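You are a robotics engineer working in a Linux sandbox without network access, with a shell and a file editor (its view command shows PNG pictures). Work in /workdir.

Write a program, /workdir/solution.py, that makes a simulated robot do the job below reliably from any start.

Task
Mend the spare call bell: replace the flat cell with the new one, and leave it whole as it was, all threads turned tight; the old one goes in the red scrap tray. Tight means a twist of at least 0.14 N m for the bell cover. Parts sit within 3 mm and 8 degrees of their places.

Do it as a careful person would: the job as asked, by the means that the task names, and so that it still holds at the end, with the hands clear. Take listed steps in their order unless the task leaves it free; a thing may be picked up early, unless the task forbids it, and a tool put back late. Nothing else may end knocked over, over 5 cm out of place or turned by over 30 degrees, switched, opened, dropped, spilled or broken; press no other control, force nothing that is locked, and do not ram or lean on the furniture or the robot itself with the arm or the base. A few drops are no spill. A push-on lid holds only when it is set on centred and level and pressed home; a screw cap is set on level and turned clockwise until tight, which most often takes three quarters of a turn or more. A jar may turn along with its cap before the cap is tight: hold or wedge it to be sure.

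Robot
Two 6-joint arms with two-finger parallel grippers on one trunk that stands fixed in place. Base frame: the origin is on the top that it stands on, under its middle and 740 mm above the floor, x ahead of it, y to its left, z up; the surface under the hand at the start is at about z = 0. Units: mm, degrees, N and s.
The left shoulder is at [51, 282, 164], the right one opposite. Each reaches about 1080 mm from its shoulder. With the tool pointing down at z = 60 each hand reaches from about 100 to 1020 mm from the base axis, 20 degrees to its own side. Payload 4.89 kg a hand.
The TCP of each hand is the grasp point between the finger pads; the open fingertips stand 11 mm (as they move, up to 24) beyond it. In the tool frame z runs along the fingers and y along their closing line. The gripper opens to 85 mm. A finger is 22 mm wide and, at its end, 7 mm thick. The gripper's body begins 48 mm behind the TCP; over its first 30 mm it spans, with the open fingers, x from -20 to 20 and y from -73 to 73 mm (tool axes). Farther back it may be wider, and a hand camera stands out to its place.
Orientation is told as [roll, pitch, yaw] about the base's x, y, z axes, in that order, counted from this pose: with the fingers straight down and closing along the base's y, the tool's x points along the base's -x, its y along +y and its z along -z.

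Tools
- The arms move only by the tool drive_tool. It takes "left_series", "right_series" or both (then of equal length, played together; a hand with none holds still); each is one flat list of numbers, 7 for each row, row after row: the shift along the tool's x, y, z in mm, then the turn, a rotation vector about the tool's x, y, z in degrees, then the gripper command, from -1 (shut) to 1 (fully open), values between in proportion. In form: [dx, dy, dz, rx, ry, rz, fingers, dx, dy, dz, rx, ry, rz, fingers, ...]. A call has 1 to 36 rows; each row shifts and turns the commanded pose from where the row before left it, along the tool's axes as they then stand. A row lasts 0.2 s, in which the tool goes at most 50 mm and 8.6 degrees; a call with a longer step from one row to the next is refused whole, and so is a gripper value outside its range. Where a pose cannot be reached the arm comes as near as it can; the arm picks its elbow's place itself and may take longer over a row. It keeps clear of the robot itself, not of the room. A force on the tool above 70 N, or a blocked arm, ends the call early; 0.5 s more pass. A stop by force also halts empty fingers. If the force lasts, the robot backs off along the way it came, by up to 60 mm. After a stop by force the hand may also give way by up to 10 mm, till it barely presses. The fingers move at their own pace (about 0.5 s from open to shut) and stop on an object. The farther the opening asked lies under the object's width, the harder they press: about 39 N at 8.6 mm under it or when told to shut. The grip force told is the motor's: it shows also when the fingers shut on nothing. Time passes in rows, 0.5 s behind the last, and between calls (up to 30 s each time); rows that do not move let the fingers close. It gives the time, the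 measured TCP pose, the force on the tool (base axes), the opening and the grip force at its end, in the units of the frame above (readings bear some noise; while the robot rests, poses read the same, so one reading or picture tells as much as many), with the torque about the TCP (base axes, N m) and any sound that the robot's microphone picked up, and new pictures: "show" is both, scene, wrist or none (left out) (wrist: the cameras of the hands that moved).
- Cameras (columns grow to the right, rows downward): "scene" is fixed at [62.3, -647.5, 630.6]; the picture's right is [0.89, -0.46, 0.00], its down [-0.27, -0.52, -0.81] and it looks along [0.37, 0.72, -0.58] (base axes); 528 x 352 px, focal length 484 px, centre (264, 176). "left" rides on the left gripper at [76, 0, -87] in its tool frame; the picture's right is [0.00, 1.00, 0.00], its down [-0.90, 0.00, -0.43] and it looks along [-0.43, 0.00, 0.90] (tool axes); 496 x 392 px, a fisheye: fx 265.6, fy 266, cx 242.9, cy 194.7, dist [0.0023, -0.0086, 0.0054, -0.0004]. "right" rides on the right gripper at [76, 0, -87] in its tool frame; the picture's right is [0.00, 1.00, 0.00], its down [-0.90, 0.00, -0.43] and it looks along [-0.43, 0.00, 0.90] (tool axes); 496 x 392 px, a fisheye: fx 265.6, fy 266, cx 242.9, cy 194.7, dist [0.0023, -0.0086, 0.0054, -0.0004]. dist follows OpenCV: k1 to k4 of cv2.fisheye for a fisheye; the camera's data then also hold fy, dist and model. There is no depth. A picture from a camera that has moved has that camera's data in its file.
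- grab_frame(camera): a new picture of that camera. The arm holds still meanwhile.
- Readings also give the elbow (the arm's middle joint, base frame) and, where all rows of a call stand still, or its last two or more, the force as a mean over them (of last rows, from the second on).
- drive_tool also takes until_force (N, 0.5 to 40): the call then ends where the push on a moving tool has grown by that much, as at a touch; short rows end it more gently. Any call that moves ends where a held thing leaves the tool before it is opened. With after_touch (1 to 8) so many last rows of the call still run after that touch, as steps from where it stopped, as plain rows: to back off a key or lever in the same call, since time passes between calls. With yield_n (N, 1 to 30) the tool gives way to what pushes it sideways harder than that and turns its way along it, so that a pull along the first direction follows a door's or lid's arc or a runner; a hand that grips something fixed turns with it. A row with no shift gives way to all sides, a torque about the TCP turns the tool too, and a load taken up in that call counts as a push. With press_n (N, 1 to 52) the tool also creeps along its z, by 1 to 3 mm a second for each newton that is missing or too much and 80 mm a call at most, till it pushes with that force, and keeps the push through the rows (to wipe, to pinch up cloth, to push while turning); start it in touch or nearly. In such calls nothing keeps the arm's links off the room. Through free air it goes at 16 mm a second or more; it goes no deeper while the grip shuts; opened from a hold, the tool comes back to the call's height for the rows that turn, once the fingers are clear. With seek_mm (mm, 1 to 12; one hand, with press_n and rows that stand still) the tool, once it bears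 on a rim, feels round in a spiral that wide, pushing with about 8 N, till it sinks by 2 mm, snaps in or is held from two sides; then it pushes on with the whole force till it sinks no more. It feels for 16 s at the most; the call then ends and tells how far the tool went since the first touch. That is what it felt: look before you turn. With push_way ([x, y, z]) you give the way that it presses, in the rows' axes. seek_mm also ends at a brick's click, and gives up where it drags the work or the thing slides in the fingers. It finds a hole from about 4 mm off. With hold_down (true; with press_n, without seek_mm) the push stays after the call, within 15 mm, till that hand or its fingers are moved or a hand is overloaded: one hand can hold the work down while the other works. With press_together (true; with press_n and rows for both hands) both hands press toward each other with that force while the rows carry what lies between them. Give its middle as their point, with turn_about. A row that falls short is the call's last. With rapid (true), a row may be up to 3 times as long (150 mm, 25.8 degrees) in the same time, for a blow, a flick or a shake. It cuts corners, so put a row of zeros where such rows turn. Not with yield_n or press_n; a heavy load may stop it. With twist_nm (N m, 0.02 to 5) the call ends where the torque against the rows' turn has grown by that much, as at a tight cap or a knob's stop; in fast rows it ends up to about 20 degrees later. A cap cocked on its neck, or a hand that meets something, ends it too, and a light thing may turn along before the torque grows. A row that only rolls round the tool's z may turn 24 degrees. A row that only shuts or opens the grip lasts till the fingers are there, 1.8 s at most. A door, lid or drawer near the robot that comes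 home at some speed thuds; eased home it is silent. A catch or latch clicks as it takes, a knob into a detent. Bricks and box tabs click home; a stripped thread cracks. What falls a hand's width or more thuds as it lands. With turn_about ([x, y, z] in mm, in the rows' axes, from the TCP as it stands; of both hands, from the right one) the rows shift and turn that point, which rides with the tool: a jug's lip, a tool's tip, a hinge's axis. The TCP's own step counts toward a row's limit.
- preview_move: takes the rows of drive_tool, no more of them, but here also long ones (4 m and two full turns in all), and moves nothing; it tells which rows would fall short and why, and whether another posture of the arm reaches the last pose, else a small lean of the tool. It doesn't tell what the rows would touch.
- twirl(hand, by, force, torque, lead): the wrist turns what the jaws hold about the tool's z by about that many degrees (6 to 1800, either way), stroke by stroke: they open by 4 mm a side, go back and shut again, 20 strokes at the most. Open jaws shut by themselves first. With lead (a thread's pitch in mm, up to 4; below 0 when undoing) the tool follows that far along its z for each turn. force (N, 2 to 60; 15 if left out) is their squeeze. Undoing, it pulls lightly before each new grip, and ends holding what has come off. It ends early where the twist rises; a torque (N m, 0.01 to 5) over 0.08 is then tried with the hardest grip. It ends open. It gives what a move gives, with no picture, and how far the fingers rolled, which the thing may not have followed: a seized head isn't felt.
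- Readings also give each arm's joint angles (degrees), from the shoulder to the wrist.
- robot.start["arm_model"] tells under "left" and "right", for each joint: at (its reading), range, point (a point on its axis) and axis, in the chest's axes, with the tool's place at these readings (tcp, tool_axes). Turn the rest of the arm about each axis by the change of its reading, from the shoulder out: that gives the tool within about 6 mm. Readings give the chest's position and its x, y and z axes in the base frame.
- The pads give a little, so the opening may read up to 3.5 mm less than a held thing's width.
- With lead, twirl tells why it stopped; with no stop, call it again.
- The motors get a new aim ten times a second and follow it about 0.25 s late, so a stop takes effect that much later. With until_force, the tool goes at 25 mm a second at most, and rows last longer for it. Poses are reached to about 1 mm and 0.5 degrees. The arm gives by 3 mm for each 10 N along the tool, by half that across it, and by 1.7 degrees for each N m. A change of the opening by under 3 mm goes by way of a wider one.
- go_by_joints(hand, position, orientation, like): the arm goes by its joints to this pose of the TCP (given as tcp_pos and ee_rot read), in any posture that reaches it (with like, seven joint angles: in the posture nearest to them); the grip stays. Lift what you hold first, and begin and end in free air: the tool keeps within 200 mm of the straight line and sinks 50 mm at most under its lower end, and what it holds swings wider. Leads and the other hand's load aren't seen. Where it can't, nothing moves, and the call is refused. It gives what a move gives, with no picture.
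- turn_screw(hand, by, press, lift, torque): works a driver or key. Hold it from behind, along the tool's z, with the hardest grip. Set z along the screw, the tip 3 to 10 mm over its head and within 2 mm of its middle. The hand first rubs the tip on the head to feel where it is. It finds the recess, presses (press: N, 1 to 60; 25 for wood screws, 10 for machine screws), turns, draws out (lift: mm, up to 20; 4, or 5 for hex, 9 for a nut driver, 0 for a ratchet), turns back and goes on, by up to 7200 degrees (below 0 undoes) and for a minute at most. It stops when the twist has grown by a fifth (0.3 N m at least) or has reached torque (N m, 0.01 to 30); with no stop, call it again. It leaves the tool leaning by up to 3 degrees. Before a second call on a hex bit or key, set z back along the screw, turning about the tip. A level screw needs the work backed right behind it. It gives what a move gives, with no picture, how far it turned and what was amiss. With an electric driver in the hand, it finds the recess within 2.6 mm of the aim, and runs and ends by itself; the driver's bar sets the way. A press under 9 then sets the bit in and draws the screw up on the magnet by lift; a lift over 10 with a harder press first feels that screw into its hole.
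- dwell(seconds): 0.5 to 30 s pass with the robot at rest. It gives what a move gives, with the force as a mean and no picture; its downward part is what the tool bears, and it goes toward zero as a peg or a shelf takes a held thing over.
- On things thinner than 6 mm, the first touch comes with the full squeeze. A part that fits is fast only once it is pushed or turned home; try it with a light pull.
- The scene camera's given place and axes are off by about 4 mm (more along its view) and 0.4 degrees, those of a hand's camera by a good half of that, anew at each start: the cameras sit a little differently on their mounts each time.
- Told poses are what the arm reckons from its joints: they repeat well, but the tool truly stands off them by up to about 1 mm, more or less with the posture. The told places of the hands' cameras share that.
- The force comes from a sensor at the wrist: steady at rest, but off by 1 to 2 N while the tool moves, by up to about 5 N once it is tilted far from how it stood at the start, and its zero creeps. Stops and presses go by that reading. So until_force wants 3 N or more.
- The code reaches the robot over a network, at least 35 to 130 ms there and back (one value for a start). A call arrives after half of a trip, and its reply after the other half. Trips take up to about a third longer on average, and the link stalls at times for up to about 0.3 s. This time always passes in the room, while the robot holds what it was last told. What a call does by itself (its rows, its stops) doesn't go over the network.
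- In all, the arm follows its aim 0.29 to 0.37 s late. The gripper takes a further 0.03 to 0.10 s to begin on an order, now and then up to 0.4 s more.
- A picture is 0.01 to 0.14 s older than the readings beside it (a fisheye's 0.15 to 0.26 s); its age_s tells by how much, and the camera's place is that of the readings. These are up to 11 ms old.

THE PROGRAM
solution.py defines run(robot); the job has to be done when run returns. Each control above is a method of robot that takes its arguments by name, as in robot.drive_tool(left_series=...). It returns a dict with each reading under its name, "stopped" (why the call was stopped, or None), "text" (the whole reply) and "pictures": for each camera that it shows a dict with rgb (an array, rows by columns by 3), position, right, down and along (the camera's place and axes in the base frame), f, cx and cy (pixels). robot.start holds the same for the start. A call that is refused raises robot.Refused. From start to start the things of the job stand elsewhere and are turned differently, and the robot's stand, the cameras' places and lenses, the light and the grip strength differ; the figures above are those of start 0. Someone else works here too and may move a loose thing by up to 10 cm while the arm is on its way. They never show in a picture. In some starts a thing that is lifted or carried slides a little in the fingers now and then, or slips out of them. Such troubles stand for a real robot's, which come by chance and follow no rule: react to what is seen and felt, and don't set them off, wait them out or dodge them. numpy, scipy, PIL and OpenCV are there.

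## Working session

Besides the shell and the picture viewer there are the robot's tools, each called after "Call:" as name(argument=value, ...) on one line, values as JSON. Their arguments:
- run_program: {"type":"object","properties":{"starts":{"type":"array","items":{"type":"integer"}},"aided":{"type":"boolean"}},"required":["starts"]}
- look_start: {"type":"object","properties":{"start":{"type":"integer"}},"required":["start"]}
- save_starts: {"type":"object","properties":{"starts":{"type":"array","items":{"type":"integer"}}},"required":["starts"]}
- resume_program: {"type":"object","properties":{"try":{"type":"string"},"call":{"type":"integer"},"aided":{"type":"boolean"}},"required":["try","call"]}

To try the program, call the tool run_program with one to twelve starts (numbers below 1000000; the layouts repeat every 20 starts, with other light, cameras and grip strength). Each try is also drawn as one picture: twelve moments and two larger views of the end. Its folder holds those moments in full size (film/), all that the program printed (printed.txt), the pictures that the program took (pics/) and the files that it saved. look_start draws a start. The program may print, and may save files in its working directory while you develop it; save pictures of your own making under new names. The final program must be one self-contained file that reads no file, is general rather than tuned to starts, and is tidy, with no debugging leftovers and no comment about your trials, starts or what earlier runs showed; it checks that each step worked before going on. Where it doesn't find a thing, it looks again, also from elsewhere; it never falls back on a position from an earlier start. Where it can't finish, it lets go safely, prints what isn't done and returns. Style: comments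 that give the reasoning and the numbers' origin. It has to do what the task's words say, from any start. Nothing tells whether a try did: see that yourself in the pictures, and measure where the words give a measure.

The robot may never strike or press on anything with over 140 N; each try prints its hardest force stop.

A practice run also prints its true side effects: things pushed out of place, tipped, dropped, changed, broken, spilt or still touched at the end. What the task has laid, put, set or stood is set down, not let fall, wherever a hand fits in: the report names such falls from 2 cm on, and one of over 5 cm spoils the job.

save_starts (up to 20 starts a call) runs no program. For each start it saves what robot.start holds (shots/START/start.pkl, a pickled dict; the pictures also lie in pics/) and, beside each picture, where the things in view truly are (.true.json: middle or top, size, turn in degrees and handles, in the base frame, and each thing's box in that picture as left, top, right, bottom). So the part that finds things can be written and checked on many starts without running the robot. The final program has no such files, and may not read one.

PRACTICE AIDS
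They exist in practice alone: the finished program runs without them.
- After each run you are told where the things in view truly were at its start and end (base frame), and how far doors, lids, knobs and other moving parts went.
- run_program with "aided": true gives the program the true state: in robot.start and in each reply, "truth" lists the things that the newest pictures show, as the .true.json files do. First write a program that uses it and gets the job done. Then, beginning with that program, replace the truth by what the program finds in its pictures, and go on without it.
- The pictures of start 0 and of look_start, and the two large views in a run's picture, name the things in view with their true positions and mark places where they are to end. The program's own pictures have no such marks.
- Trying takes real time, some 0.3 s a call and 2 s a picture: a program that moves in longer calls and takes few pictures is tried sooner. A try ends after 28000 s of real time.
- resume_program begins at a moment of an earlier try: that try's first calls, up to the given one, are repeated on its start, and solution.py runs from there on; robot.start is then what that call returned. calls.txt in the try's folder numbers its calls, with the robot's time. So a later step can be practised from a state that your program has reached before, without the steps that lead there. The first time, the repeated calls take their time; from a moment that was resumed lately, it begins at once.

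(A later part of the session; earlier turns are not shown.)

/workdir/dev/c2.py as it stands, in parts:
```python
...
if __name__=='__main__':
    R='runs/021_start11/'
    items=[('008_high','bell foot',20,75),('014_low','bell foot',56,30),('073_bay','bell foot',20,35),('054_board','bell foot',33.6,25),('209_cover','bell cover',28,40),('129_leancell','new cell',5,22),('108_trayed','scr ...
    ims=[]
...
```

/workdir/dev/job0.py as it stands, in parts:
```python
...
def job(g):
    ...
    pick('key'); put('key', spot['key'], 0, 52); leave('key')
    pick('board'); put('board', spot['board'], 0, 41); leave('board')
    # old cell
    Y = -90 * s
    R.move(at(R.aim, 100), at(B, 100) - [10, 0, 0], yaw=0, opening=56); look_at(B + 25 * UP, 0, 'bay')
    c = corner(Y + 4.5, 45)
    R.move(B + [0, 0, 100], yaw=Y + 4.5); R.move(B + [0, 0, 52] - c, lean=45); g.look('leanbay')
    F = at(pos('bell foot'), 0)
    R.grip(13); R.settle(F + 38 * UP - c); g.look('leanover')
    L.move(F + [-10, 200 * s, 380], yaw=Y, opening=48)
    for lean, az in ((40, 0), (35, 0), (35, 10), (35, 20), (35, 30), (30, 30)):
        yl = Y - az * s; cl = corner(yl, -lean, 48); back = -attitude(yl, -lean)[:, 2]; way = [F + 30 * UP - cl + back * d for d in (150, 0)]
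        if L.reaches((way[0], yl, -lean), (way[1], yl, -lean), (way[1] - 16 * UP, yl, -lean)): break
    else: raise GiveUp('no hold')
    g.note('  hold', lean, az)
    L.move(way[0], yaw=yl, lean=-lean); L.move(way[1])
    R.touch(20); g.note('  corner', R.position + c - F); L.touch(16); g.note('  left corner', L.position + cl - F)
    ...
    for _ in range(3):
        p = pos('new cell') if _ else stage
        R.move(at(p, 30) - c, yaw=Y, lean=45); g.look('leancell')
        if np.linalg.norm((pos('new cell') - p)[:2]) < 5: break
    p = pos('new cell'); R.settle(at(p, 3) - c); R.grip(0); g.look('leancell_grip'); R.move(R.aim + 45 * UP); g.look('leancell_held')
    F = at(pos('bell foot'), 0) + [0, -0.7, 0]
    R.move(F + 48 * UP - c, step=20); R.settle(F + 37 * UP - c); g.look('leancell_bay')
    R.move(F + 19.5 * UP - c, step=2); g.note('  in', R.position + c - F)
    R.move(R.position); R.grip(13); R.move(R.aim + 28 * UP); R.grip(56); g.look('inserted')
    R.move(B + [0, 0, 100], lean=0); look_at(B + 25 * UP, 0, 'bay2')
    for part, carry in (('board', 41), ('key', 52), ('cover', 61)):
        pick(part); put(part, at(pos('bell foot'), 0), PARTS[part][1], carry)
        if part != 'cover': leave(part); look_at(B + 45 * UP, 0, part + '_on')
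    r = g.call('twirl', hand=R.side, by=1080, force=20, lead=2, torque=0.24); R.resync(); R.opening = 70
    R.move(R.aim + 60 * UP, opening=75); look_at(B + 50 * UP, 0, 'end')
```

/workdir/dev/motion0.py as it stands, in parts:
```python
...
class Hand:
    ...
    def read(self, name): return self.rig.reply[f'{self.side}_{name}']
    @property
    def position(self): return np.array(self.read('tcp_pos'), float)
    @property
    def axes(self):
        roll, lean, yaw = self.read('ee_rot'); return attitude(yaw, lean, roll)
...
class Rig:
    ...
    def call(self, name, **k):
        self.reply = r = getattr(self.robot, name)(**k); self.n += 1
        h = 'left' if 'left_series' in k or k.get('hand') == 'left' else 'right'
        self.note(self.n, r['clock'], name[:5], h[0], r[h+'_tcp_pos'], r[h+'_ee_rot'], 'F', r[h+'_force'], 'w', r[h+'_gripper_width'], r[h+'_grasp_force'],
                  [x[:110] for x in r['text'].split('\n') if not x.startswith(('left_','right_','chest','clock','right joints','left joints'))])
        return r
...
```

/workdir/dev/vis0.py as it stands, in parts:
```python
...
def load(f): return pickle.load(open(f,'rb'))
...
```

View /workdir/m1.png

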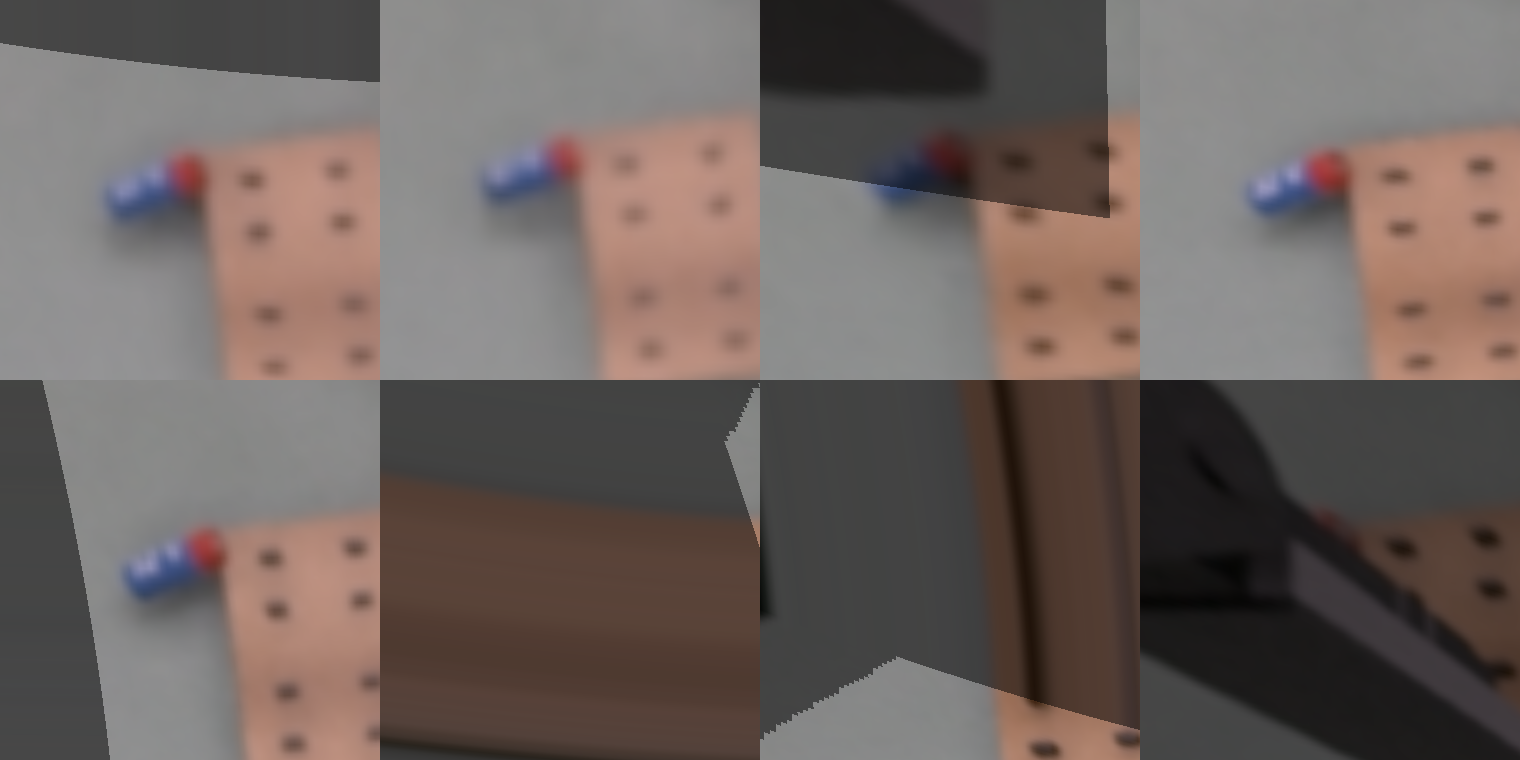

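View /workdir/m2.png

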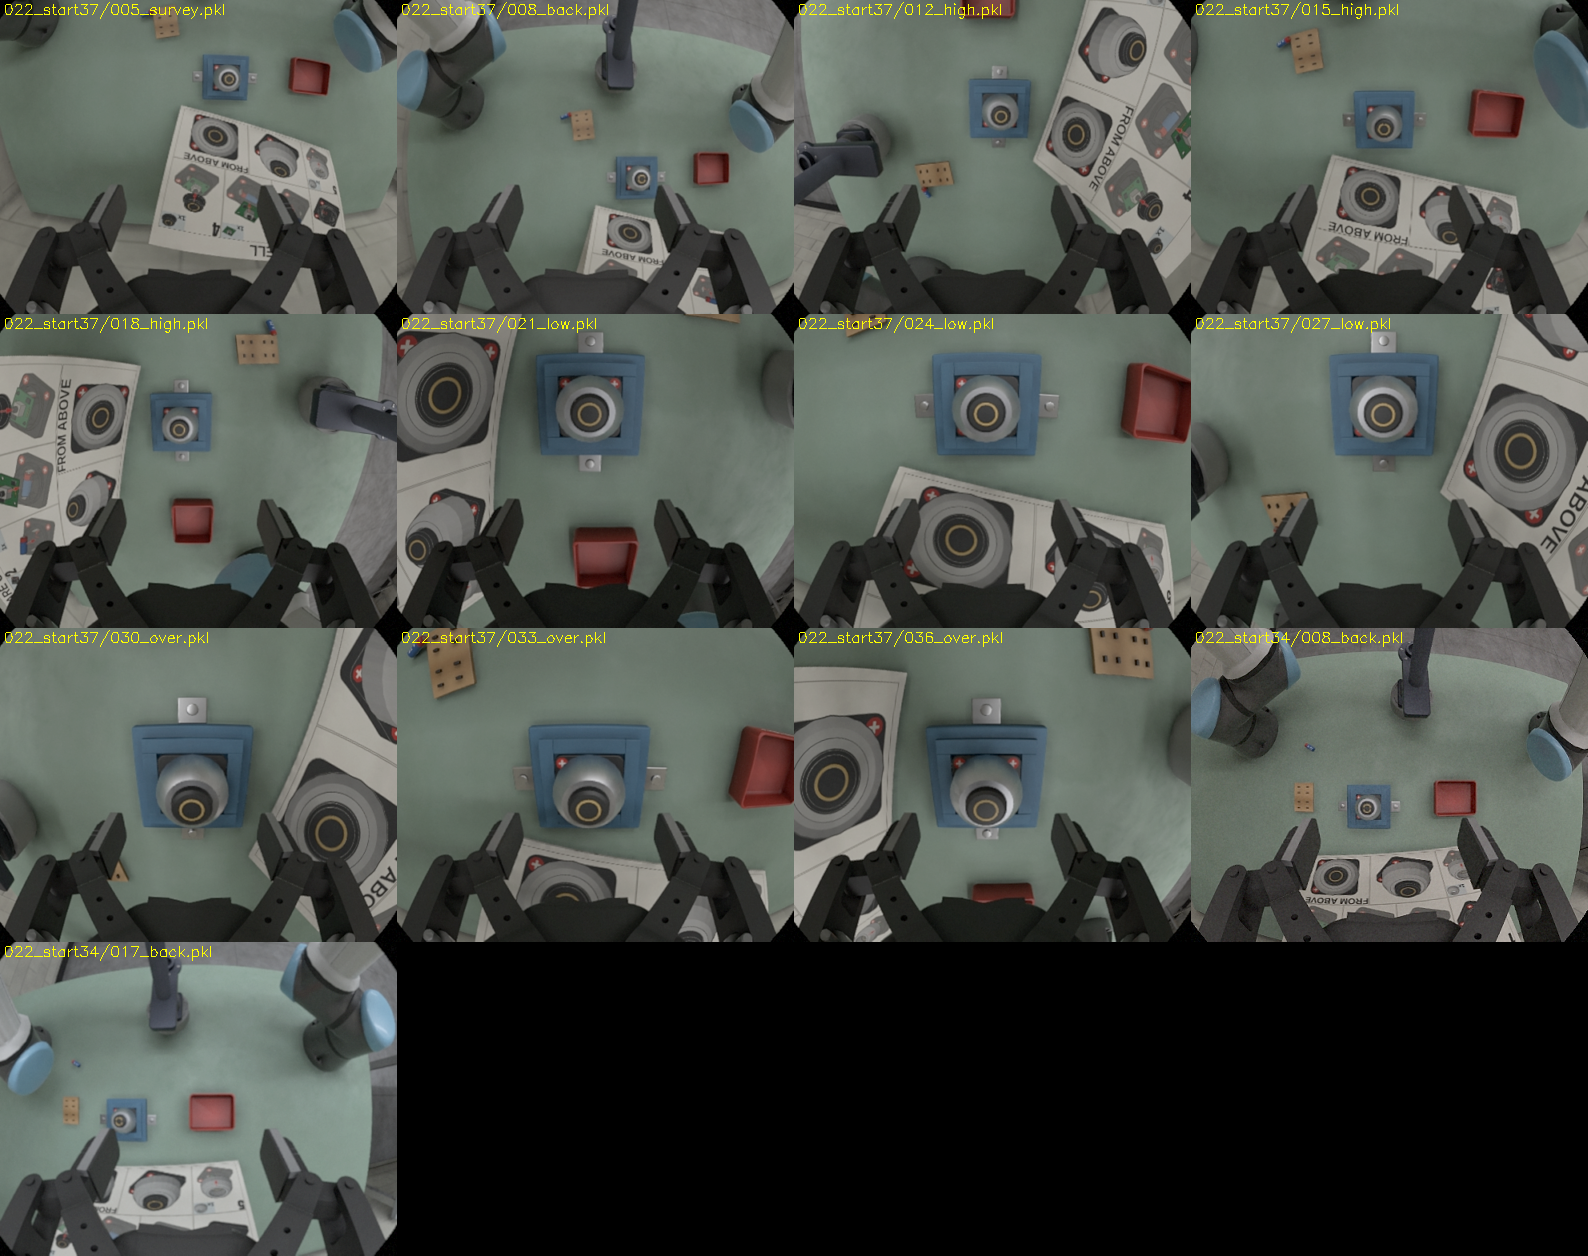

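```bash
cd /workdir && cat > dev/see.py <<'E'
from functools import lru_cache
from typing import NamedTuple
import cv2
import numpy as np
from scipy.optimize import least_squares
from scipy.spatial.transform import Rotation
UP = np.array([0.0, 0.0, 1.0])
def heading(a): return np.array([np.cos(np.radians(a)), np.sin(np.radians(a)), 0.0])
def wrap(a, mid=0.0, period=360.0): return (a - mid + period / 2) % period - period / 2 + mid
def at(p, z): return np.array([p[0], p[1], z], float)

def grid(centre, yaw, count, step):
    a = np.arange(-count, count + 1) * step
    return centre + a[:, None, None] * heading(yaw) + a[None, :, None] * heading(yaw + 90)

GREY, BLACK, RED, BLUE = (1, 1, 1), (.35, .3, .35), (1.3, .4, .4), (.6, .65, 1.2)
YELLOW, GREEN = (1.4, 1, .7), (.3, .65, .45)
def box(x, y, length, width, colour): return (x, y, length / 2, width / 2, colour)
def disc(x, y, radius, colour): return (x, y, radius, None, colour)

class Pattern(NamedTuple):
    height: float
    symmetry: float
    detail: float
    light: float
    shapes: tuple

    def features(self, colour):
        r, g, b = np.moveaxis(colour, -1, 0)
        return np.dstack([self.light * (r + g + b) / 3, r - g, b - g]).astype(np.float32)

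    @lru_cache(None)
    def drawn(self, step):
        count = int(max(max(abs(x), abs(y)) + max(a, b or 0) for x, y, a, b, _ in self.shapes) / step) + 1
        u, v, _ = np.moveaxis(grid(np.zeros(3), 0, count, step), -1, 0)
        paint = np.zeros(u.shape + (4,))
        for x, y, a, b, colour in self.shapes:
            inside = a - np.hypot(u - x, v - y) if b is None else np.minimum(a - abs(u - x), b - abs(v - y))
            cover = np.clip(inside / step + 0.5, 0, 1)[..., None]
            paint += cover * (([*colour, 1] if colour else 0) - paint)
        weight = (paint[..., 3] / paint[..., 3].sum()).astype(np.float32)
        template = self.features(paint[..., :3] / np.maximum(paint[..., 3:], 1e-6))
        template -= np.tensordot(weight, template, 2)
        return template * weight[..., None], weight, float((template ** 2 * weight[..., None]).sum())

NEST = Pattern(16, 90, 3, 0, (box(0, 0, 120, 120, GREY), box(0, 0, 96, 96, (.5, .6, .95)), box(0, 0, 56, 56, GREY)))
KEY = Pattern(14, 0, 1, 0.5, (disc(0, 0, 12.5, BLACK), disc(0, 0, 8.5, YELLOW), disc(0, 0, 6.7, BLACK)))
COVER = Pattern(28, 0, 1.5, 1, (disc(0, 0, 21.5, (.8, .8, .8)), disc(0, 0, 19.2, (1.4, 1.3, 1.4)), disc(0, 0, 14.3, BLACK), disc(0, 0, 10, None)))
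FOOT = Pattern(20, 360, 1.5, 0, tuple(disc(x, y, 6.5, BLACK) for x in (-21, 21) for y in (-21, 21)) + tuple(disc(21, y, 5, RED) for y in (-21, 21)))
BOARD = Pattern(1.6, 180, 1, 0, (box(0, 0, 40, 40, GREY), box(0, 0, 32, 32, GREEN),
    *(shape for s in (-1, 1) for shape in (disc(12 * s, 12 * s, 2, GREY), box(11.5 * s, -8 * s, 5, 7, GREY), box(0, 12 * s, 11, 2, (1, .85, .45)))), box(0, 0, 16, 16, None)))
CELL = Pattern(5, 360, 1.5, 0, (box(0, 0, 38, 20, GREY), box(0, 0, 27.5, 10, BLUE), box(10.25, 0, 7, 10, RED)))
TRAY = Pattern(20, 180, 4, 0, (box(0, 0, 124, 104, GREY), box(0, 0, 100, 80, (1, .35, .35))))

class Match(NamedTuple):
    score: float
    place: np.ndarray
    yaw: float

class View:
    def __init__(self, picture, opening, mount):
        self.picture = picture
        self.place(mount)
        rgb = cv2.GaussianBlur(picture['rgb'].astype(np.float32), (0, 0), 0.6)
        rows, columns = np.indices(rgb.shape[:2])
        gap = np.abs(columns - picture['cx']) < 0.9 * opening - 2
        clear = ((rows < 214) | (gap & (rows < 330))) & (np.hypot(columns - picture['cx'], rows - picture['cy']) < 280)
        smooth = cv2.blur(rgb, (5, 5)) + 1
        hue, table = np.log(smooth[..., ::2] / smooth[..., 1:2]), np.array([-0.11, -0.19])
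        for reach in (0.13, 0.07, 0.05):
            off = np.where(clear, np.linalg.norm(hue - table, axis=-1), np.inf)
            near = off <= max(reach, off.min())
            table = np.median(hue[near], axis=0)
        level = np.median(smooth[near, 1])
        self.colour = (rgb / level / np.exp([table[0], 0, table[1]])).astype(np.float32)
        self.bare = ((off < 0.085) & (smooth[..., 1] > 0.4 * level)).astype(np.float32)
    def place(self, mount):
        told = np.array([self.picture[k] for k in ('right', 'down', 'along')], float)
        self.position = np.array(self.picture['position'], float) + mount[:3] @ told
        self.axes = Rotation.from_rotvec(mount[3:], degrees=True).as_matrix() @ told
    def pixel(self, points):
        p = self.picture
        x, y, z = np.moveaxis((points - self.position) @ self.axes.T, -1, 0)
        radius = np.hypot(x, y) + 1e-9
        angle = np.arctan2(radius, z)
        scale = angle * np.polyval([*p['dist'][::-1], 1], angle ** 2) / radius
        return np.stack([p['cx'] + p['f'] * x * scale, p['cy'] + p['fy'] * y * scale], -1)
    def sample(self, image, points):
        return cv2.remap(image, self.pixel(points).astype(np.float32), None, cv2.INTER_LINEAR)

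    def match(self, pattern, centre, yaw, reach, step):
        template, weight, variance = pattern.drawn(step)
        margin = int(np.ceil(reach / step))
        image = pattern.features(self.sample(self.colour, grid(centre + pattern.height * UP, yaw, len(weight) // 2 + margin, step)))
        def mean(values, weights): return cv2.matchTemplate(np.ascontiguousarray(values), weights, cv2.TM_CCORR)
        spread = mean((image ** 2).sum(-1), weight) - sum(mean(image[..., k], weight) ** 2 for k in range(3))
        scores = mean(image, template) / np.sqrt(variance * (np.maximum(spread, 0) + 0.05 * variance))
        places = grid(centre, yaw, margin, step)
        best = np.unravel_index(np.argmax(scores), scores.shape)
        return Match(float(scores[best]), places[best], yaw)

    def find(self, pattern, centre, reach, yaw=0.0, swing=180.0):
        swing = min(swing, pattern.symmetry / 2)
        best, turn, step = Match(0, np.asarray(centre, float), yaw), 12.0, pattern.detail
        while step > pattern.detail / 10:
            count = int(np.ceil(swing / turn))
            best = max((self.match(pattern, best.place, best.yaw + k * turn, reach, step) for k in range(-count, count + 1)), key=lambda m: m.score)
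            swing, turn, reach, step = min(swing, turn * 2 / 3), turn / 3, 1.5 * step, step / 2
        return best

def calibrate(views, centre):
    marks = [view.find(KEY, centre, 10) for view in views]
    seen = [(view, view.pixel(mark.place + KEY.height * UP)) for view, mark in zip(views, marks) if mark.score > 0.6]
    def misses(x):
        out = [x[:3] / 2.5, x[3:6] / 0.25]
        for view, pixel in seen:
            view.place(x[:6])
            out.append((view.pixel(at(x[6:], centre[2] + KEY.height)) - pixel) / 0.4)
        return np.concatenate(out)
    fit = least_squares(misses, np.r_[np.zeros(6), centre[:2]], loss='soft_l1', f_scale=2)
    misses(fit.x)
    return fit, marks
E
cat > dev/t1.py <<'E'
import sys; sys.path.insert(0,'dev')
from see import *
import pickle,glob,time
np.set_printoptions(precision=2,suppress=True,linewidth=200)
def V(f,mount=np.zeros(6)):
    d=pickle.load(open(f,'rb')); v=View(d,d['reading'][d['side']+'_gripper_width'],mount); v.T={t['name']:t for t in d['truth']}; v.d=d; v.name=f.split('/')[-1][:-4]; return v
def cal(run,verbose=False):
    vs=[V(f) for f in sorted(glob.glob(run+'/*.pkl')) if f.endswith(('_high.pkl','_low.pkl')) or f[-13:-9].strip('/').isdigit() and f.endswith('_over.pkl')]
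    B=at(vs[0].T['bell key']['centre'],42)
    fit,marks=calibrate(vs,B)
    if verbose: print(run[5:],vs[0].d['side'][0],'mount',fit.x[:6],'ring',fit.x[6:]-B[:2],'rms px %.2f'%(0.4*np.sqrt(np.mean(fit.fun[6:]**2))),np.array([m.score for m in marks]))
    return fit.x[:6],vs
if __name__=='__main__':
    for run in sorted(glob.glob('runs/02[12]_*')):
        t=time.time(); cal(run,True)
    print(time.time()-t)
E
python3 dev/t1.py
```

```text
021_start11 r mount [-0.9   0.28 -1.43  0.23 -0.24  0.01] ring [-0.48  1.21] rms px 0.10 [0.67 0.67 0.67 0.83 0.85 0.85]
021_start12 l mount [-0.52 -0.23 -1.31  0.08 -0.06  0.02] ring [-1.16  1.28] rms px 0.20 [0.67 0.66 0.66 0.83 0.84 0.83]
021_start14 l mount [-0.85  0.36  0.15 -0.1  -0.17 -0.02] ring [0.48 0.55] rms px 0.26 [0.71 0.7  0.7  0.86 0.87 0.87]
021_start18 r mount [ 2.29  2.37 -2.45  0.05  0.    0.07] ring [0.56 0.58] rms px 0.33 [0.68 0.67 0.67 0.83 0.85 0.85]
022_start21 l mount [-2.27 -0.81  4.78 -0.09 -0.2  -0.17] ring [ 0.2  -0.21] rms px 0.19 [0.65 0.64 0.63 0.77 0.78 0.78 0.72 0.71 0.69]
022_start23 l mount [ 0.15  1.24 -1.01  0.09 -0.06 -0.18] ring [0.02 0.12] rms px 0.16 [0.64 0.64 0.63 0.83 0.85 0.84 0.82 0.82 0.77]
022_start25 l mount [ 2.08 -1.68  3.36  0.18 -0.14 -0.09] ring [-0.64 -0.11] rms px 0.11 [0.61 0.61 0.6  0.78 0.78 0.78 0.75 0.73 0.71]
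022_start29 l mount [-1.78  0.85  1.61  0.14 -0.23 -0.01] ring [-0.16  0.09] rms px 0.18 [0.68 0.67 0.67 0.84 0.85 0.85 0.82 0.83 0.79]
022_start30 r mount [ 1.   -0.08  1.12  0.18 -0.06 -0.15] ring [ 0.45 -1.01] rms px 0.15 [0.6  0.6  0.58 0.79 0.81 0.8  0.79 0.78 0.75]
022_start33 l mount [ 0.09 -0.54  2.08  0.17  0.05 -0.11] ring [ 0.4  -0.57] rms px 0.17 [0.67 0.68 0.67 0.83 0.84 0.84 0.82 0.81 0.8 ]
022_start34 l mount [3.44 0.31 1.81 0.23 0.03 0.03] ring [-0.75  0.05] rms px 0.21 [0.64 0.64 0.62 0.81 0.82 0.82 0.8  0.8  0.77]
022_start36 l mount [ 0.65  1.4   1.25  0.05 -0.03 -0.22] ring [0.25 0.11] rms px 0.11 [0.59 0.59 0.58 0.8  0.8  0.79 0.77 0.77 0.75]
022_start37 r mount [ 1.87  0.26 -7.96  0.05 -0.11  0.22] ring [0.56 0.28] rms px 0.13 [0.67 0.65 0.65 0.82 0.83 0.83 0.78 0.78 0.7 ]
022_start38 r mount [-0.73 -2.2   0.7   0.12 -0.08  0.04] ring [ 0.22 -0.37] rms px 0.13 [0.67 0.67 0.67 0.84 0.85 0.85 0.83 0.83 0.82]
0.5198493003845215
```

```bash
cd /workdir && sed -i 's|out = \[x\[:3\] / 2.5, x\[3:6\] / 0.25\]|out = [x[:3] / [2, 2, 4], x[3:6] / 0.25]|; s/mark.score > 0.6/mark.score > 0.5/' dev/see.py && cat > dev/t2.py <<'E'
import sys; sys.path.insert(0,'dev')
from t1 import *
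for run in ('runs/021_start11',):
    mount,vs=cal(run,True)
    for f in sorted(glob.glob(run+'/*.pkl'))[7:]:
        v=V(f,mount); out=[]
        for name,pat,half,tag in (('bell key',KEY,7,'key'),('switch board',BOARD,7.4,'board'),('bell cover',COVER,14,'cover'),('bell foot',FOOT,24,'foot'),('new cell',CELL,5,'cell'),('scrap tray',TRAY,15,'tray')):
            if name not in v.T: continue
            if not (tag in v.name or tag=='foot' and any(k in v.name for k in('bay','inserted','_on','leanover')) or tag=='cell' and any(k in v.name for k in('bay2','inserted'))): continue
            t=v.T[name]; c=np.array(t['centre'])-half*UP
            m=v.find(pat,c,8)
            out.append('%s %.2f d(%.1f %.1f) yaw %.1f/%.0f z%.0f'%(tag,m.score,*(m.place-c)[:2],m.yaw,t['yaw'],c[2]))
        print(v.name,' | '.join(out))
E
python3 dev/t2.py
```

```text
021_start11 r mount [-0.89  0.51 -2.05  0.21 -0.23  0.01] ring [-0.47  1.21] rms px 0.10 [0.67 0.67 0.67 0.83 0.85 0.85]
026_cover_held cover 0.52 d(-1.9 0.9) yaw 0.0/90 z6
030_cover_left cover 0.59 d(-0.9 1.1) yaw 0.0/90 z0
034_key key 0.85 d(-0.5 1.2) yaw 0.0/-88 z42
036_key_over key 0.81 d(-1.5 1.2) yaw 0.0/-88 z42
043_key_grip key 0.75 d(-0.8 1.0) yaw 0.0/-88 z42
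046_key_held key 0.75 d(-0.1 1.6) yaw 0.0/-88 z6
050_key_left key 0.80 d(-0.4 2.1) yaw 0.0/-88 z0
054_board board 0.76 d(-0.6 1.6) yaw -88.0/-88 z32
056_board_over board 0.70 d(-1.1 1.9) yaw -88.0/-88 z32
063_board_grip board 0.29 d(-1.2 2.3) yaw -85.3/-90 z32
066_board_held board 0.29 d(-1.2 1.9) yaw -85.8/-90 z7
070_board_left board 0.73 d(0.0 1.2) yaw -89.3/-90 z-0
073_bay foot 0.88 d(0.5 1.4) yaw -89.8/-90 z0
076_leanbay foot 0.86 d(-0.2 2.3) yaw -89.8/-90 z0
083_leanover foot 0.45 d(-12.6 -3.8) yaw 58.7/-90 z0
094_pulled 
102_tray tray 0.39 d(1.2 7.3) yaw -89.3/-90 z0
104_intray tray 0.46 d(2.1 8.3) yaw -89.3/-90 z0
108_trayed tray 0.42 d(2.2 7.3) yaw -88.9/-90 z0
114_cell cell 0.88 d(-0.0 3.4) yaw -98.7/-100 z0
116_cell_over cell 0.86 d(-0.6 3.4) yaw -98.7/-100 z0
120_cell_held cell 0.55 d(-0.5 1.9) yaw -99.6/-100 z40
129_leancell cell 0.90 d(-1.0 3.5) yaw -89.8/-90 z0
136_leancell_grip cell 0.54 d(0.7 3.9) yaw -85.3/-90 z0
138_leancell_held cell 0.54 d(0.0 3.2) yaw -86.2/-90 z45
145_leancell_bay foot 0.41 d(6.2 -5.3) yaw 129.8/-90 z0 | cell 0.49 d(0.6 3.1) yaw -86.2/-90 z34
151_inserted foot 0.87 d(0.0 2.3) yaw -90.2/-90 z0 | cell 0.89 d(-0.5 3.0) yaw -89.8/-90 z22
154_bay2 foot 0.88 d(0.7 1.4) yaw -90.2/-90 z0 | cell 0.90 d(0.2 1.5) yaw -90.2/-90 z22
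158_board board 0.86 d(-0.1 0.6) yaw -89.3/-90 z-0
160_board_over board 0.72 d(-0.6 0.9) yaw -89.3/-90 z-0
167_board_grip board 0.29 d(-0.8 1.6) yaw -85.8/-90 z-0
174_board_held board 0.29 d(-1.6 2.1) yaw -86.2/-90 z42
178_board_left board 0.70 d(-0.1 1.6) yaw -89.3/-90 z32
180_board_on board 0.76 d(0.3 1.7) yaw -89.3/-90 z32 | foot 0.87 d(0.8 1.4) yaw -90.2/-90 z0
184_key key 0.83 d(-1.0 1.6) yaw 0.0/-88 z0
186_key_over key 0.80 d(-1.4 1.6) yaw 0.0/-88 z0
192_key_grip key 0.75 d(-1.1 0.9) yaw 0.0/-88 z0
199_key_held key 0.75 d(-0.8 0.9) yaw 0.0/-88 z53
203_key_left key 0.80 d(-0.2 0.9) yaw 0.0/-88 z42
205_key_on key 0.86 d(0.2 0.9) yaw 0.0/-88 z42 | foot 0.87 d(0.9 1.2) yaw -90.2/-90 z0
209_cover cover 0.80 d(-0.4 0.9) yaw 0.0/90 z0
211_cover_over cover 0.58 d(-0.9 1.1) yaw 0.0/90 z0
215_cover_grip cover 0.52 d(0.8 1.1) yaw 0.0/90 z0
219_cover_held cover 0.50 d(-0.4 1.7) yaw 0.0/90 z61
224_end 
```

```bash
cd /workdir && python3 - <<'E'
s=open('dev/see.py').read()
s=s.replace("def match(self, pattern, centre, yaw, reach, step):","def match(self, pattern, centre, yaw, reach, step, on_table):")
s=s.replace("        best = np.unravel_index","""        if on_table:
            scores *= cv2.blur(self.sample(self.bare, places), (round(90 / step),) * 2) > 0.35
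        best = np.unravel_index""")
s=s.replace("yaw=0.0, swing=180.0):","yaw=0.0, swing=180.0, on_table=False):").replace("reach, step) for k","reach, step, on_table) for k")
s=s.replace("            swing, turn, reach, step = min(swing, turn * 2 / 3), turn / 3, 1.5 * step, step / 2","            swing, turn, reach, step, on_table = min(swing, turn * 2 / 3), turn / 3, 1.5 * step, step / 2, False")
open('dev/see.py','w').write(s)
E
cat > dev/t3.py <<'E'
import sys; sys.path.insert(0,'dev')
from t1 import *
ims=[]
for run in sorted(glob.glob('runs/02[12]_*')):
    vs=[V(f) for f in sorted(glob.glob(run+'/*.pkl')) if f.endswith(('survey.pkl','back.pkl','high.pkl'))]
    T={}
    for v in vs: T.update(v.T)
    B=at(T['bell foot']['centre'],0); out=[run[9:]]
    for name,pat,vv in (('bell foot',NEST,vs[:2]),('new cell',CELL,vs),('scrap tray',TRAY,vs[-2:-1])):
        c=at(T[name]['centre'],0); out.append(name[-4:]); t=time.time()
        for v in vv:
            m=v.find(pat,B if pat is not NEST else np.array([330,0,0.]),300,on_table=True)
            d=np.linalg.norm(m.place-c)
            out.append('%.2f%s'%(m.score,'!' if d>12 else '/%.0f/%.0f'%(d,wrap(m.yaw-T[name]['yaw'],0,pat.symmetry))))
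    print(*out)
    g=grid(B,0,150,2.5)
    v=vs[-2]
    im=(np.clip(v.sample(v.colour,g)/2.2,0,1)**0.7*255).astype(np.uint8)[...,::-1].copy()
    b=v.sample(v.bare,g)>0.5
    im[b]=(im[b]*[0.6,1.2,0.6]).clip(0,255); ims.append(im)
ims+=[ims[0]*0]
cv2.imwrite('m1.png',np.vstack([np.hstack(ims[i:i+5]) for i in (0,5,10)]))
E
time python3 dev/t3.py
```

```text
start11 foot 0.26! 0.28! cell 0.77/4/3 0.75/4/1 0.77/3/2 0.61! tray 0.61!
start12 foot 0.26! 0.27! cell 0.71/1/4 0.69/2/3 0.76/0/9 0.73/3/3 0.74/2/-2 tray 0.63!
start14 foot 0.27! 0.26! cell 0.79/4/3 0.79/1/1 0.80/2/1 0.86/1/1 0.84/2/1 tray 0.58!
start18 foot 0.23! 0.27! cell 0.59! 0.58! 0.84/3/1 0.84/2/1 tray 0.63!
start21 foot 0.27! 0.26! cell 0.80/2/0 0.79/3/2 0.78/5/1 0.55! 0.81/5/0 0.80/6/0 0.83/3/1 tray 0.44!
start23 foot 0.26! 0.26! cell 0.82/4/-1 0.82/4/-1 0.82/3/-0 0.81/3/-1 0.86/2/-0 0.85/2/0 0.83/1/-1 tray 0.61!
start25 foot 0.26! 0.26! cell 0.82/3/0 0.81/3/-0 0.79/6/1 0.77/5/1 0.82/5/1 0.85/4/1 0.83/1/1 tray 0.44!
start29 foot 0.25! 0.25! cell 0.77/2/0 0.79/2/2 0.77/4/1 0.58! 0.60! 0.63! 0.84/3/1 tray 0.43!
start30 foot 0.26! 0.26! cell 0.80/3/2 0.79/3/2 0.83/2/-0 0.84/3/1 0.81/2/1 tray 0.44!
start33 foot 0.27! 0.26! cell 0.77/2/-3 0.79/3/-2 0.80/1/-0 0.41! 0.85/2/-2 0.83/1/1 0.84/2/-2 tray 0.59!
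start34 foot 0.27! 0.27! cell 0.81/3/1 0.79/4/1 0.74/6/1 0.71/7/2 0.78/7/1 0.82/6/1 0.81/2/-0 tray 0.44!
start36 foot 0.26! 0.26! cell 0.83/3/0 0.81/2/0 0.80/1/0 0.79/1/-0 0.84/3/0 0.80/1/0 0.80/2/0 tray 0.44!
start37 foot 0.26! 0.25! cell 0.73/5/5 0.70/2/4 0.70/3/12 0.74/5/5 0.76/4/7 tray 0.61!
start38 foot 0.24! 0.22! cell 0.60! 0.76/2/2 0.81/5/1 0.86/1/1 0.84/3/1 tray 0.43!
real	1m59.721s
user	1m59.971s
sys	0m3.753s
```

View /workdir/m1.png

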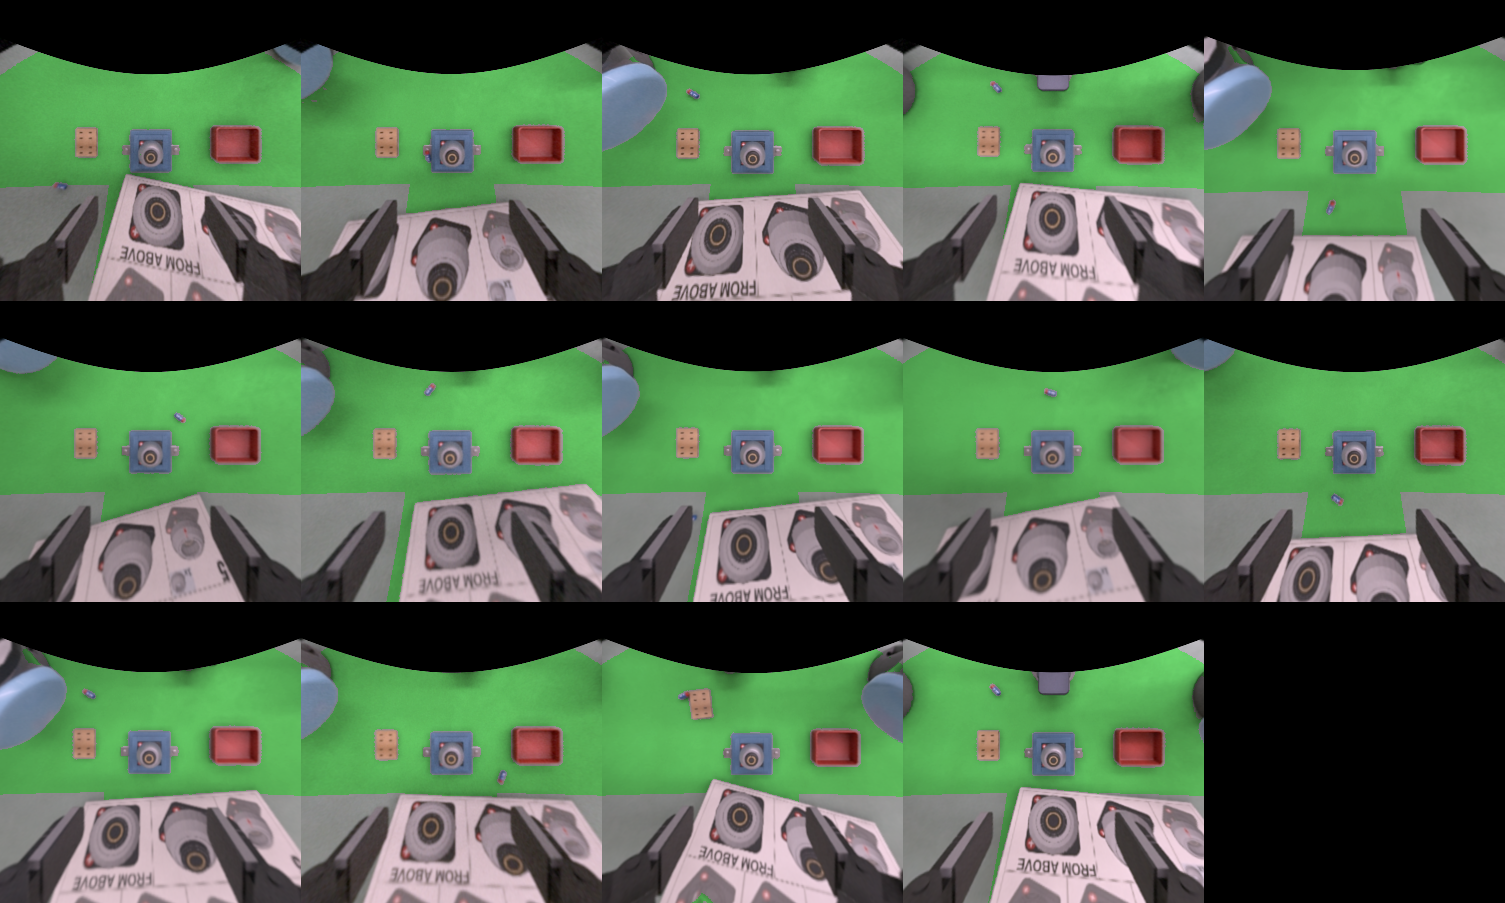

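```bash
cd /workdir && cat > dev/t4.py <<'E'
import sys; sys.path.insert(0,'dev')
from t1 import *
for run in sorted(glob.glob('runs/02[12]_*')):
    vs=[V(f) for f in sorted(glob.glob(run+'/*.pkl')) if f.endswith(('survey.pkl','back.pkl','high.pkl'))]
    T={}
    for v in vs: T.update(v.T)
    B=at(T['bell foot']['centre'],0); out=[run[9:]]
    for name,pat,vv in (('bell foot',NEST,vs[:2]),('scrap tray',TRAY,vs[:1]+vs[-2:-1])):
        c=at(T[name]['centre'],0); out.append(name[-4:])
        for v in vv:
            m=v.find(pat,B if pat is not NEST else np.array([330,0,0.]),300)
            d=np.linalg.norm(m.place-c)
            # best false
            keep=v.colour.copy(); px=v.pixel(c+[[0,0,15],[75,0,15]]); cv2.circle(v.colour,tuple(int(x) for x in px[0]),int(np.linalg.norm(px[1]-px[0])*1.1),(1,1,1),-1)
            m2=v.find(pat,np.array([330,0,0.]),350); v.colour=keep
            out.append('%.2f%s(%.2f)'%(m.score,'!' if d>12 else '/%.0f/%.0f'%(d,wrap(m.yaw-T[name]['yaw'],0,pat.symmetry)),m2.score))
    ls=[V(f) for f in sorted(glob.glob(run+'/*_low.pkl'))]
    out.append('plus'); out+=['%.2f'%sum(v.match(FOOT,B,y,4,1.0,False).score for v in ls) for y in (-90,0,90,180)]
    print(*out)
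E
time python3 dev/t4.py
cat > dev/t5.py <<'E'
import sys; sys.path.insert(0,'dev')
from t1 import *
def attitude(yaw, lean=0.0, roll=0.0): return Rotation.from_euler('xyz', [roll, lean, yaw], degrees=True).as_matrix() @ np.diag([-1.0, 1.0, -1.0])
OLD = Pattern(5, 360, 1.5, 0, (box(0, 0, 38, 20, GREY), box(0, 0, 27.5, 10, (1.15,1,1.15)), box(10.25, 0, 7, 10, RED)))
OLD2 = Pattern(5, 360, 1.5, 0.4, (box(0, 0, 36, 18, BLACK), box(0, 0, 27.5, 10, (1.2,1,1.2)), box(10.25, 0, 7, 10, RED)))
SCRAP = Pattern(5, 180, 1.5, 0.3, (box(0, 0, 30, 20, (.9,.35,.35)), box(0, 0, 20, 10, (1,.9,1))))
for run in ('runs/021_start11','runs/021_start18','runs/021_start12'):
    mount,vs=cal(run,True)
    for f in sorted(glob.glob(run+'/*.pkl'))[7:]:
        v=V(f,mount); r=v.d['reading']; s=v.d['side']; P=np.array(r[s+'_tcp_pos']); e=r[s+'_ee_rot']; A=attitude(e[2],e[1],e[0])
        if v.name.endswith(('_grip','_held')):
            for tag,pat,gz in (('key',KEY,28.7),('board',BOARD,28.5),('cover',COVER,23)):
                if tag in v.name:
                    m=v.find(pat,P-gz*UP,8,-90,12); print(v.name,'%.2f'%m.score,(A.T@(m.place-P))[:2],m.yaw)
        if 'leancell_' in v.name or 'pulled' in v.name:
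            c=P+A@[-11,0,24.6]; m=v.find(CELL if 'cell' in v.name else OLD,c-3*UP,8,-90,12); print(v.name,'%.2f'%m.score,(m.place-c)[:2],m.yaw)
        if v.name.endswith(('bay','bay2','inserted')) and 'cell' not in v.name:
            B=at(v.T['bell foot']['centre'],0); F=v.find(FOOT,B,5,-90,8); o=[v.name]
            for n,p in (('new',CELL),('old',OLD),('old2',OLD2)):
                m=v.find(p,B+19.5*UP,6,-90,8); o+=[n,'%.2f'%m.score,(m.place-F.place)[:2]]
            print(*o)
        if any(k in v.name for k in ('tray','leancell.','inserted','leanbay')) and 'scrap tray' in v.T:
            c=at(v.T['scrap tray']['centre'],4); m=v.find(SCRAP,c,30); t=v.find(TRAY,c-4*UP,40); print(v.name,'scrap %.2f'%m.score,(m.place-c)[:2],'tray %.2f'%t.score,(t.place-c)[:2])
E
python3 dev/t5.py
```

```text
start11 foot 0.70/4/0(0.36) 0.73/4/0(0.19) tray 0.84/1/-0(0.45) 0.82/2/-0(0.43) plus 1.53 0.29 0.25 0.81
start12 foot 0.69/3/0(0.32) 0.70/4/0(0.34) tray 0.86/2/-0(0.44) 0.81/6/-1(0.42) plus 1.46 0.27 0.17 0.90
start14 foot 0.72/3/0(0.35) 0.73/2/0(0.35) tray 0.86/2/-0(0.44) 0.79/5/-1(0.42) plus 1.52 0.30 0.02 0.86
start18 foot 0.63/2/0(0.32) 0.72/4/-0(0.20) tray 0.81/2/-0(0.47) 0.80/1/-0(0.47) plus 1.59 0.31 0.08 0.85
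start21 foot 0.71/2/-0(0.32) 0.70/2/0(0.34) tray 0.86/1/-0(0.45) 0.81/6/-0(0.44) plus 1.36 0.36 -0.12 0.96
start23 foot 0.71/5/0(0.33) 0.71/5/0(0.34) tray 0.87/3/-0(0.45) 0.82/2/0(0.43) plus 1.55 0.22 -0.10 0.93
start25 foot 0.71/2/0(0.32) 0.70/2/0(0.33) tray 0.85/4/0(0.45) 0.82/1/-0(0.44) plus 1.27 0.28 -0.15 0.91
start29 foot 0.72/2/0(0.32) 0.70/2/0(0.33) tray 0.86/2/0(0.45) 0.82/4/-0(0.56) plus 1.42 0.29 0.10 0.91
start30 foot 0.71/4/0(0.33) 0.71/4/0(0.34) tray 0.84/2/1(0.45) 0.82/0/-0(0.44) plus 1.43 0.28 -0.26 0.92
start33 foot 0.70/1/0(0.35) 0.71/1/0(0.36) tray 0.86/4/-0(0.45) 0.77/4/-0(0.43) plus 1.37 0.23 -0.16 0.99
start34 foot 0.73/4/0(0.34) 0.72/4/0(0.34) tray 0.85/5/-0(0.45) 0.81/2/0(0.54) plus 1.40 0.33 0.02 0.95
start36 foot 0.71/2/0(0.35) 0.71/2/0(0.35) tray 0.84/4/0(0.44) 0.81/3/0(0.46) plus 1.56 0.24 -0.04 0.94
start37 foot 0.71/4/0(0.35) 0.70/5/-0(0.34) tray 0.82/7/0(0.48) 0.82/5/0(0.47) plus 1.79 0.38 -0.01 0.97
start38 foot 0.63/0/0(0.34) 0.63/0/0(0.34) tray 0.80/2/0(0.48) 0.76/4/-1(0.52) plus 1.45 0.27 -0.08 0.94
021_start11 r mount [-0.89  0.51 -2.05  0.21 -0.23  0.01] ring [-0.47  1.21] rms px 0.10 [0.67 0.67 0.67 0.83 0.85 0.85]
026_cover_held 0.52 [2.25 1.31] -90.0
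043_key_grip 0.75 [0.75 0.87] -90.0
046_key_held 0.75 [0.88 1.  ] -90.0
063_board_grip 0.29 [1.44 1.84] -85.11111111111111
066_board_held 0.28 [1.06 1.82] -86.0
073_bay new 0.68 [-0.56  0.18] old 0.89 [-0.19  0.14] old2 0.85 [-0.38  0.  ]
076_leanbay new 0.64 [-1.54  0.81] old 0.86 [-0.95  0.73] old2 0.81 [-0.56  0.56]
076_leanbay scrap 0.45 [ 28.43 -10.98] tray 0.67 [ -1.34 -10.94]
094_pulled 0.34 [ 4.92 -0.59] -113.55555555555556
102_tray scrap 0.37 [22.22 13.54] tray 0.47 [-6. 18.]
104_intray scrap 0.38 [-14.35  12.93] tray 0.56 [-5.97 18.47]
108_trayed scrap 0.66 [0.07 6.18] tray 0.47 [-5.47 18.47]
136_leancell_grip 0.54 [0.43 3.79] -85.11111111111111
138_leancell_held 0.55 [0.43 3.78] -86.44444444444444
145_leancell_bay 0.49 [0.33 3.59] -86.0
151_inserted new 0.88 [-0.37  0.75] old 0.77 [-0.38  0.56] old2 0.77 [-0.56  0.56]
151_inserted scrap 0.75 [-0.02 10.76] tray 0.66 [ -0.26 -10.99]
154_bay2 new 0.90 [-0.19  0.  ] old 0.79 [-0.19 -0.  ] old2 0.79 [-0.19 -0.19]
167_board_grip 0.29 [0.88 1.81] -85.55555555555556
174_board_held 0.28 [1.13 1.79] -86.0
192_key_grip 0.75 [1.07 0.93] -90.0
199_key_held 0.75 [0.95 0.68] -90.0
215_cover_grip 0.52 [-0.83  0.42] -90.0
219_cover_held 0.51 [1.23 1.17] -90.0
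021_start18 r mount [ 2.28  2.65 -3.23  0.03  0.    0.06] ring [0.57 0.58] rms px 0.32 [0.68 0.67 0.67 0.83 0.85 0.85]
026_cover_held 0.59 [-2.81  0.19] -90.0
043_key_grip 0.73 [-1.25  0.25] -90.0
046_key_held 0.75 [-1.25  0.38] -90.0
063_board_grip 0.30 [-0.19  1.37] -86.0
066_board_held 0.29 [-0.57  1.05] -86.88888888888889
073_bay new 0.67 [-0.61  0.19] old 0.89 [0.04 0.14] old2 0.85 [-0.19  0.19]
076_leanbay new 0.65 [-1.61  0.9 ] old 0.87 [-0.56  0.75] old2 0.81 [-0.56  0.75]
076_leanbay scrap 0.42 [-29.61 -10.61] tray 0.64 [  3.08 -12.12]
094_pulled 0.31 [ 6.54 -2.13] -113.55555555555556
103_tray scrap 0.37 [15.41 20.39] tray 0.48 [-4.5 16.5]
105_intray scrap 0.39 [13.46 11.1 ] tray 0.57 [-4.  17.5]
109_trayed scrap 0.59 [1.38 3.78] tray 0.49 [-4. 17.]
021_start12 l mount [-0.52  0.02 -1.96  0.05 -0.05  0.02] ring [-1.15  1.28] rms px 0.19 [0.67 0.66 0.66 0.83 0.84 0.83]
030_cover_held 0.38 [-4.92  1.18] -90.0
047_key_grip 0.69 [2.25 0.61] -90.0
050_key_held 0.69 [1.95 0.51] -90.0
real	0m33.974s
user	0m33.863s
sys	0m0.296s
```

```bash
cd /workdir && grep -h "twirl" runs/021_start11/log.txt runs/018*/log.txt | cut -c1-420; grep -ohE "'(stopped|Stopped|heard|the call|The call)[^']*'" runs/*/log.txt | sed -E 's/[0-9.]+/N/g' | sort | uniq -c | sort -rn | head -12; grep -h "left the tool" runs/*/log.txt | head -2 | cut -c1-400; grep -hE "corner|  in|  put" runs/021_start11/log.txt runs/021_start18/log.txt runs/019_start7/log.txt; sed -n '/^13[7-9] \|^14[0-9] \|^150 /p' runs/021_start11/log.txt | cut -c1-200; sed -n 215,226p runs/021_start11/calls.txt | cut -c1-300
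```

```text
23 87.4 twirl r [354.6, 50.5, 53.0] [0.0, 0.5, -160.4] F [-0.4, -0.5, -0.1] w 56.9 37.4 ['fingers rolled: -740.0', 'strokes: 5', 'stopped: it has come off its thread and is still held']
221 384.3 twirl r [354.6, 50.3, 43.7] [-0.1, -0.1, 44.7] F [0.4, -0.5, 0.0] w 70.6 0.1 ['fingers rolled: 727.0', 'strokes: 7', 'stopped: the twist at the wrist rose to the torque asked for']
     19 'stopped in row N (right hand): the force on the tool changed by as much as was asked; the commanded pose now l'
      7 'stopped in row N (left hand): the force on the tool changed by as much as was asked; the commanded pose now li'
      6 'stopped: it has come off its thread and is still held'
      3 'heard: pop'
      2 'stopped in row N (right hand): the force on the tool changed by as much as was asked; the commanded pose now '
      2 'stopped in row N (left hand): the held thing left the tool; the commanded pose is now the measured one'
      2 'stopped in row N (left hand): the force on the tool passed its limit at N N (the readings are from after the '
      1 'stopped: the twist at the wrist rose to the torque asked for'
83 158.9 drive l [354.6, 66.5, 56.0] [-0.2, -40.3, -89.6] F [0.5, 0.1, 1.1] w 50.5 0.0 ['stopped in row 3 (left hand): the held thing left the tool; the commanded pose is now the measured one']
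95 162.8 drive l [204.4, 26.8, 79.5] [0.3, -40.4, -90.4] F [-1.4, 1.8, -0.7] w 48.4 0.2 ['stopped in row 4 (left hand): the held thing left the tool; the commanded pose is now the measured one']
  put cover 0.6000000000000014
  put key 0.40000000000000213
  put board -0.6000000000000014
  corner [-0.55173989  0.75176094 23.66235393]
  left corner [ 0.2        -0.70951442 19.44022966]
  corner [-0.25173989  0.95176094 23.36235393] [-0.5, 2.6, 7.0]
  in [-0.4        -0.31870311 24.36235393]
  put board 31.4
  put key 41.8
  put cover 24.1
  put cover -0.6999999999999993
  put key 1.0
  put board 0.3000000000000007
  corner [ 0.14826011  0.25176094 23.86235393]
  left corner [-0.2         1.29048558 20.34022966]
  corner [ 0.24826011  0.05176094 22.76235393] [-0.2, 1.3, 8.8]
  put cover 1.0
  put key 0.9000000000000021
  put board -0.6000000000000014
  corner [354.74826011  49.35176094  23.46235393]
  left corner [354.8         51.13688749  19.23388003]
  corner [355.24826011  49.65176094  22.96235393]
137 233.5 drive r [215.7, 88.9, 73.2] [-0.2, 45.0, -89.9] F [0.1, 1.7, -5.0] w 10.1 38.0 []
139 236.1 drive r [354.5, 40.6, 73.4] [-0.2, 45.0, -89.9] F [0.1, 1.8, -5.1] w 10.1 37.8 []
140 237.2 drive r [354.6, 40.8, 62.7] [-0.2, 45.0, -89.9] F [0.3, 1.9, -4.3] w 10.1 37.7 []
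141 238.2 drive r [354.8, 40.7, 61.6] [-0.2, 45.0, -89.9] F [0.0, 1.7, -4.6] w 10.1 37.6 []
142 239.4 drive r [354.9, 40.7, 61.8] [-0.2, 45.0, -89.9] F [0.1, 1.7, -4.5] w 10.1 37.7 []
143 240.4 drive r [354.8, 40.8, 63.0] [-0.2, 45.0, -89.9] F [0.1, 1.9, -4.7] w 10.1 37.7 []
144 241.4 drive r [355.5, 41.1, 61.8] [-0.2, 45.0, -89.9] F [0.3, 2.0, -4.2] w 10.1 37.3 []
146 244.1 drive r [354.6, 40.4, 49.5] [0.1, 45.2, -89.6] F [-1.4, 1.4, 5.2] w 10.1 37.2 []
147 245.1 drive r [354.3, 40.1, 50.0] [0.0, 44.9, -89.8] F [2.7, 1.4, -6.0] w 10.1 38.0 []
148 246.3 drive r [353.6, 40.1, 50.3] [0.0, 44.9, -89.8] F [0.4, 1.9, -4.5] w 12.9 0.0 []
149 247.3 drive r [353.7, 40.2, 78.4] [0.0, 44.9, -89.9] F [0.0, 1.8, -4.9] w 12.9 0.1 []
150 248.7 drive r [353.7, 40.3, 78.5] [0.0, 44.9, -89.8] F [0.0, 1.6, -5.0] w 56.2 0.2 []
215 314.8 s grab_frame
216 317.6 s drive_tool
217 318.6 s drive_tool
218 319.6 s drive_tool
219 319.9 s grab_frame
220 324.9 s drive_tool
221 384.3 s twirl
222 385.5 s drive_tool
223 387.5 s drive_tool
224 387.6 s grab_framegrep: runs/018*/log.txt: No such file or directory
```

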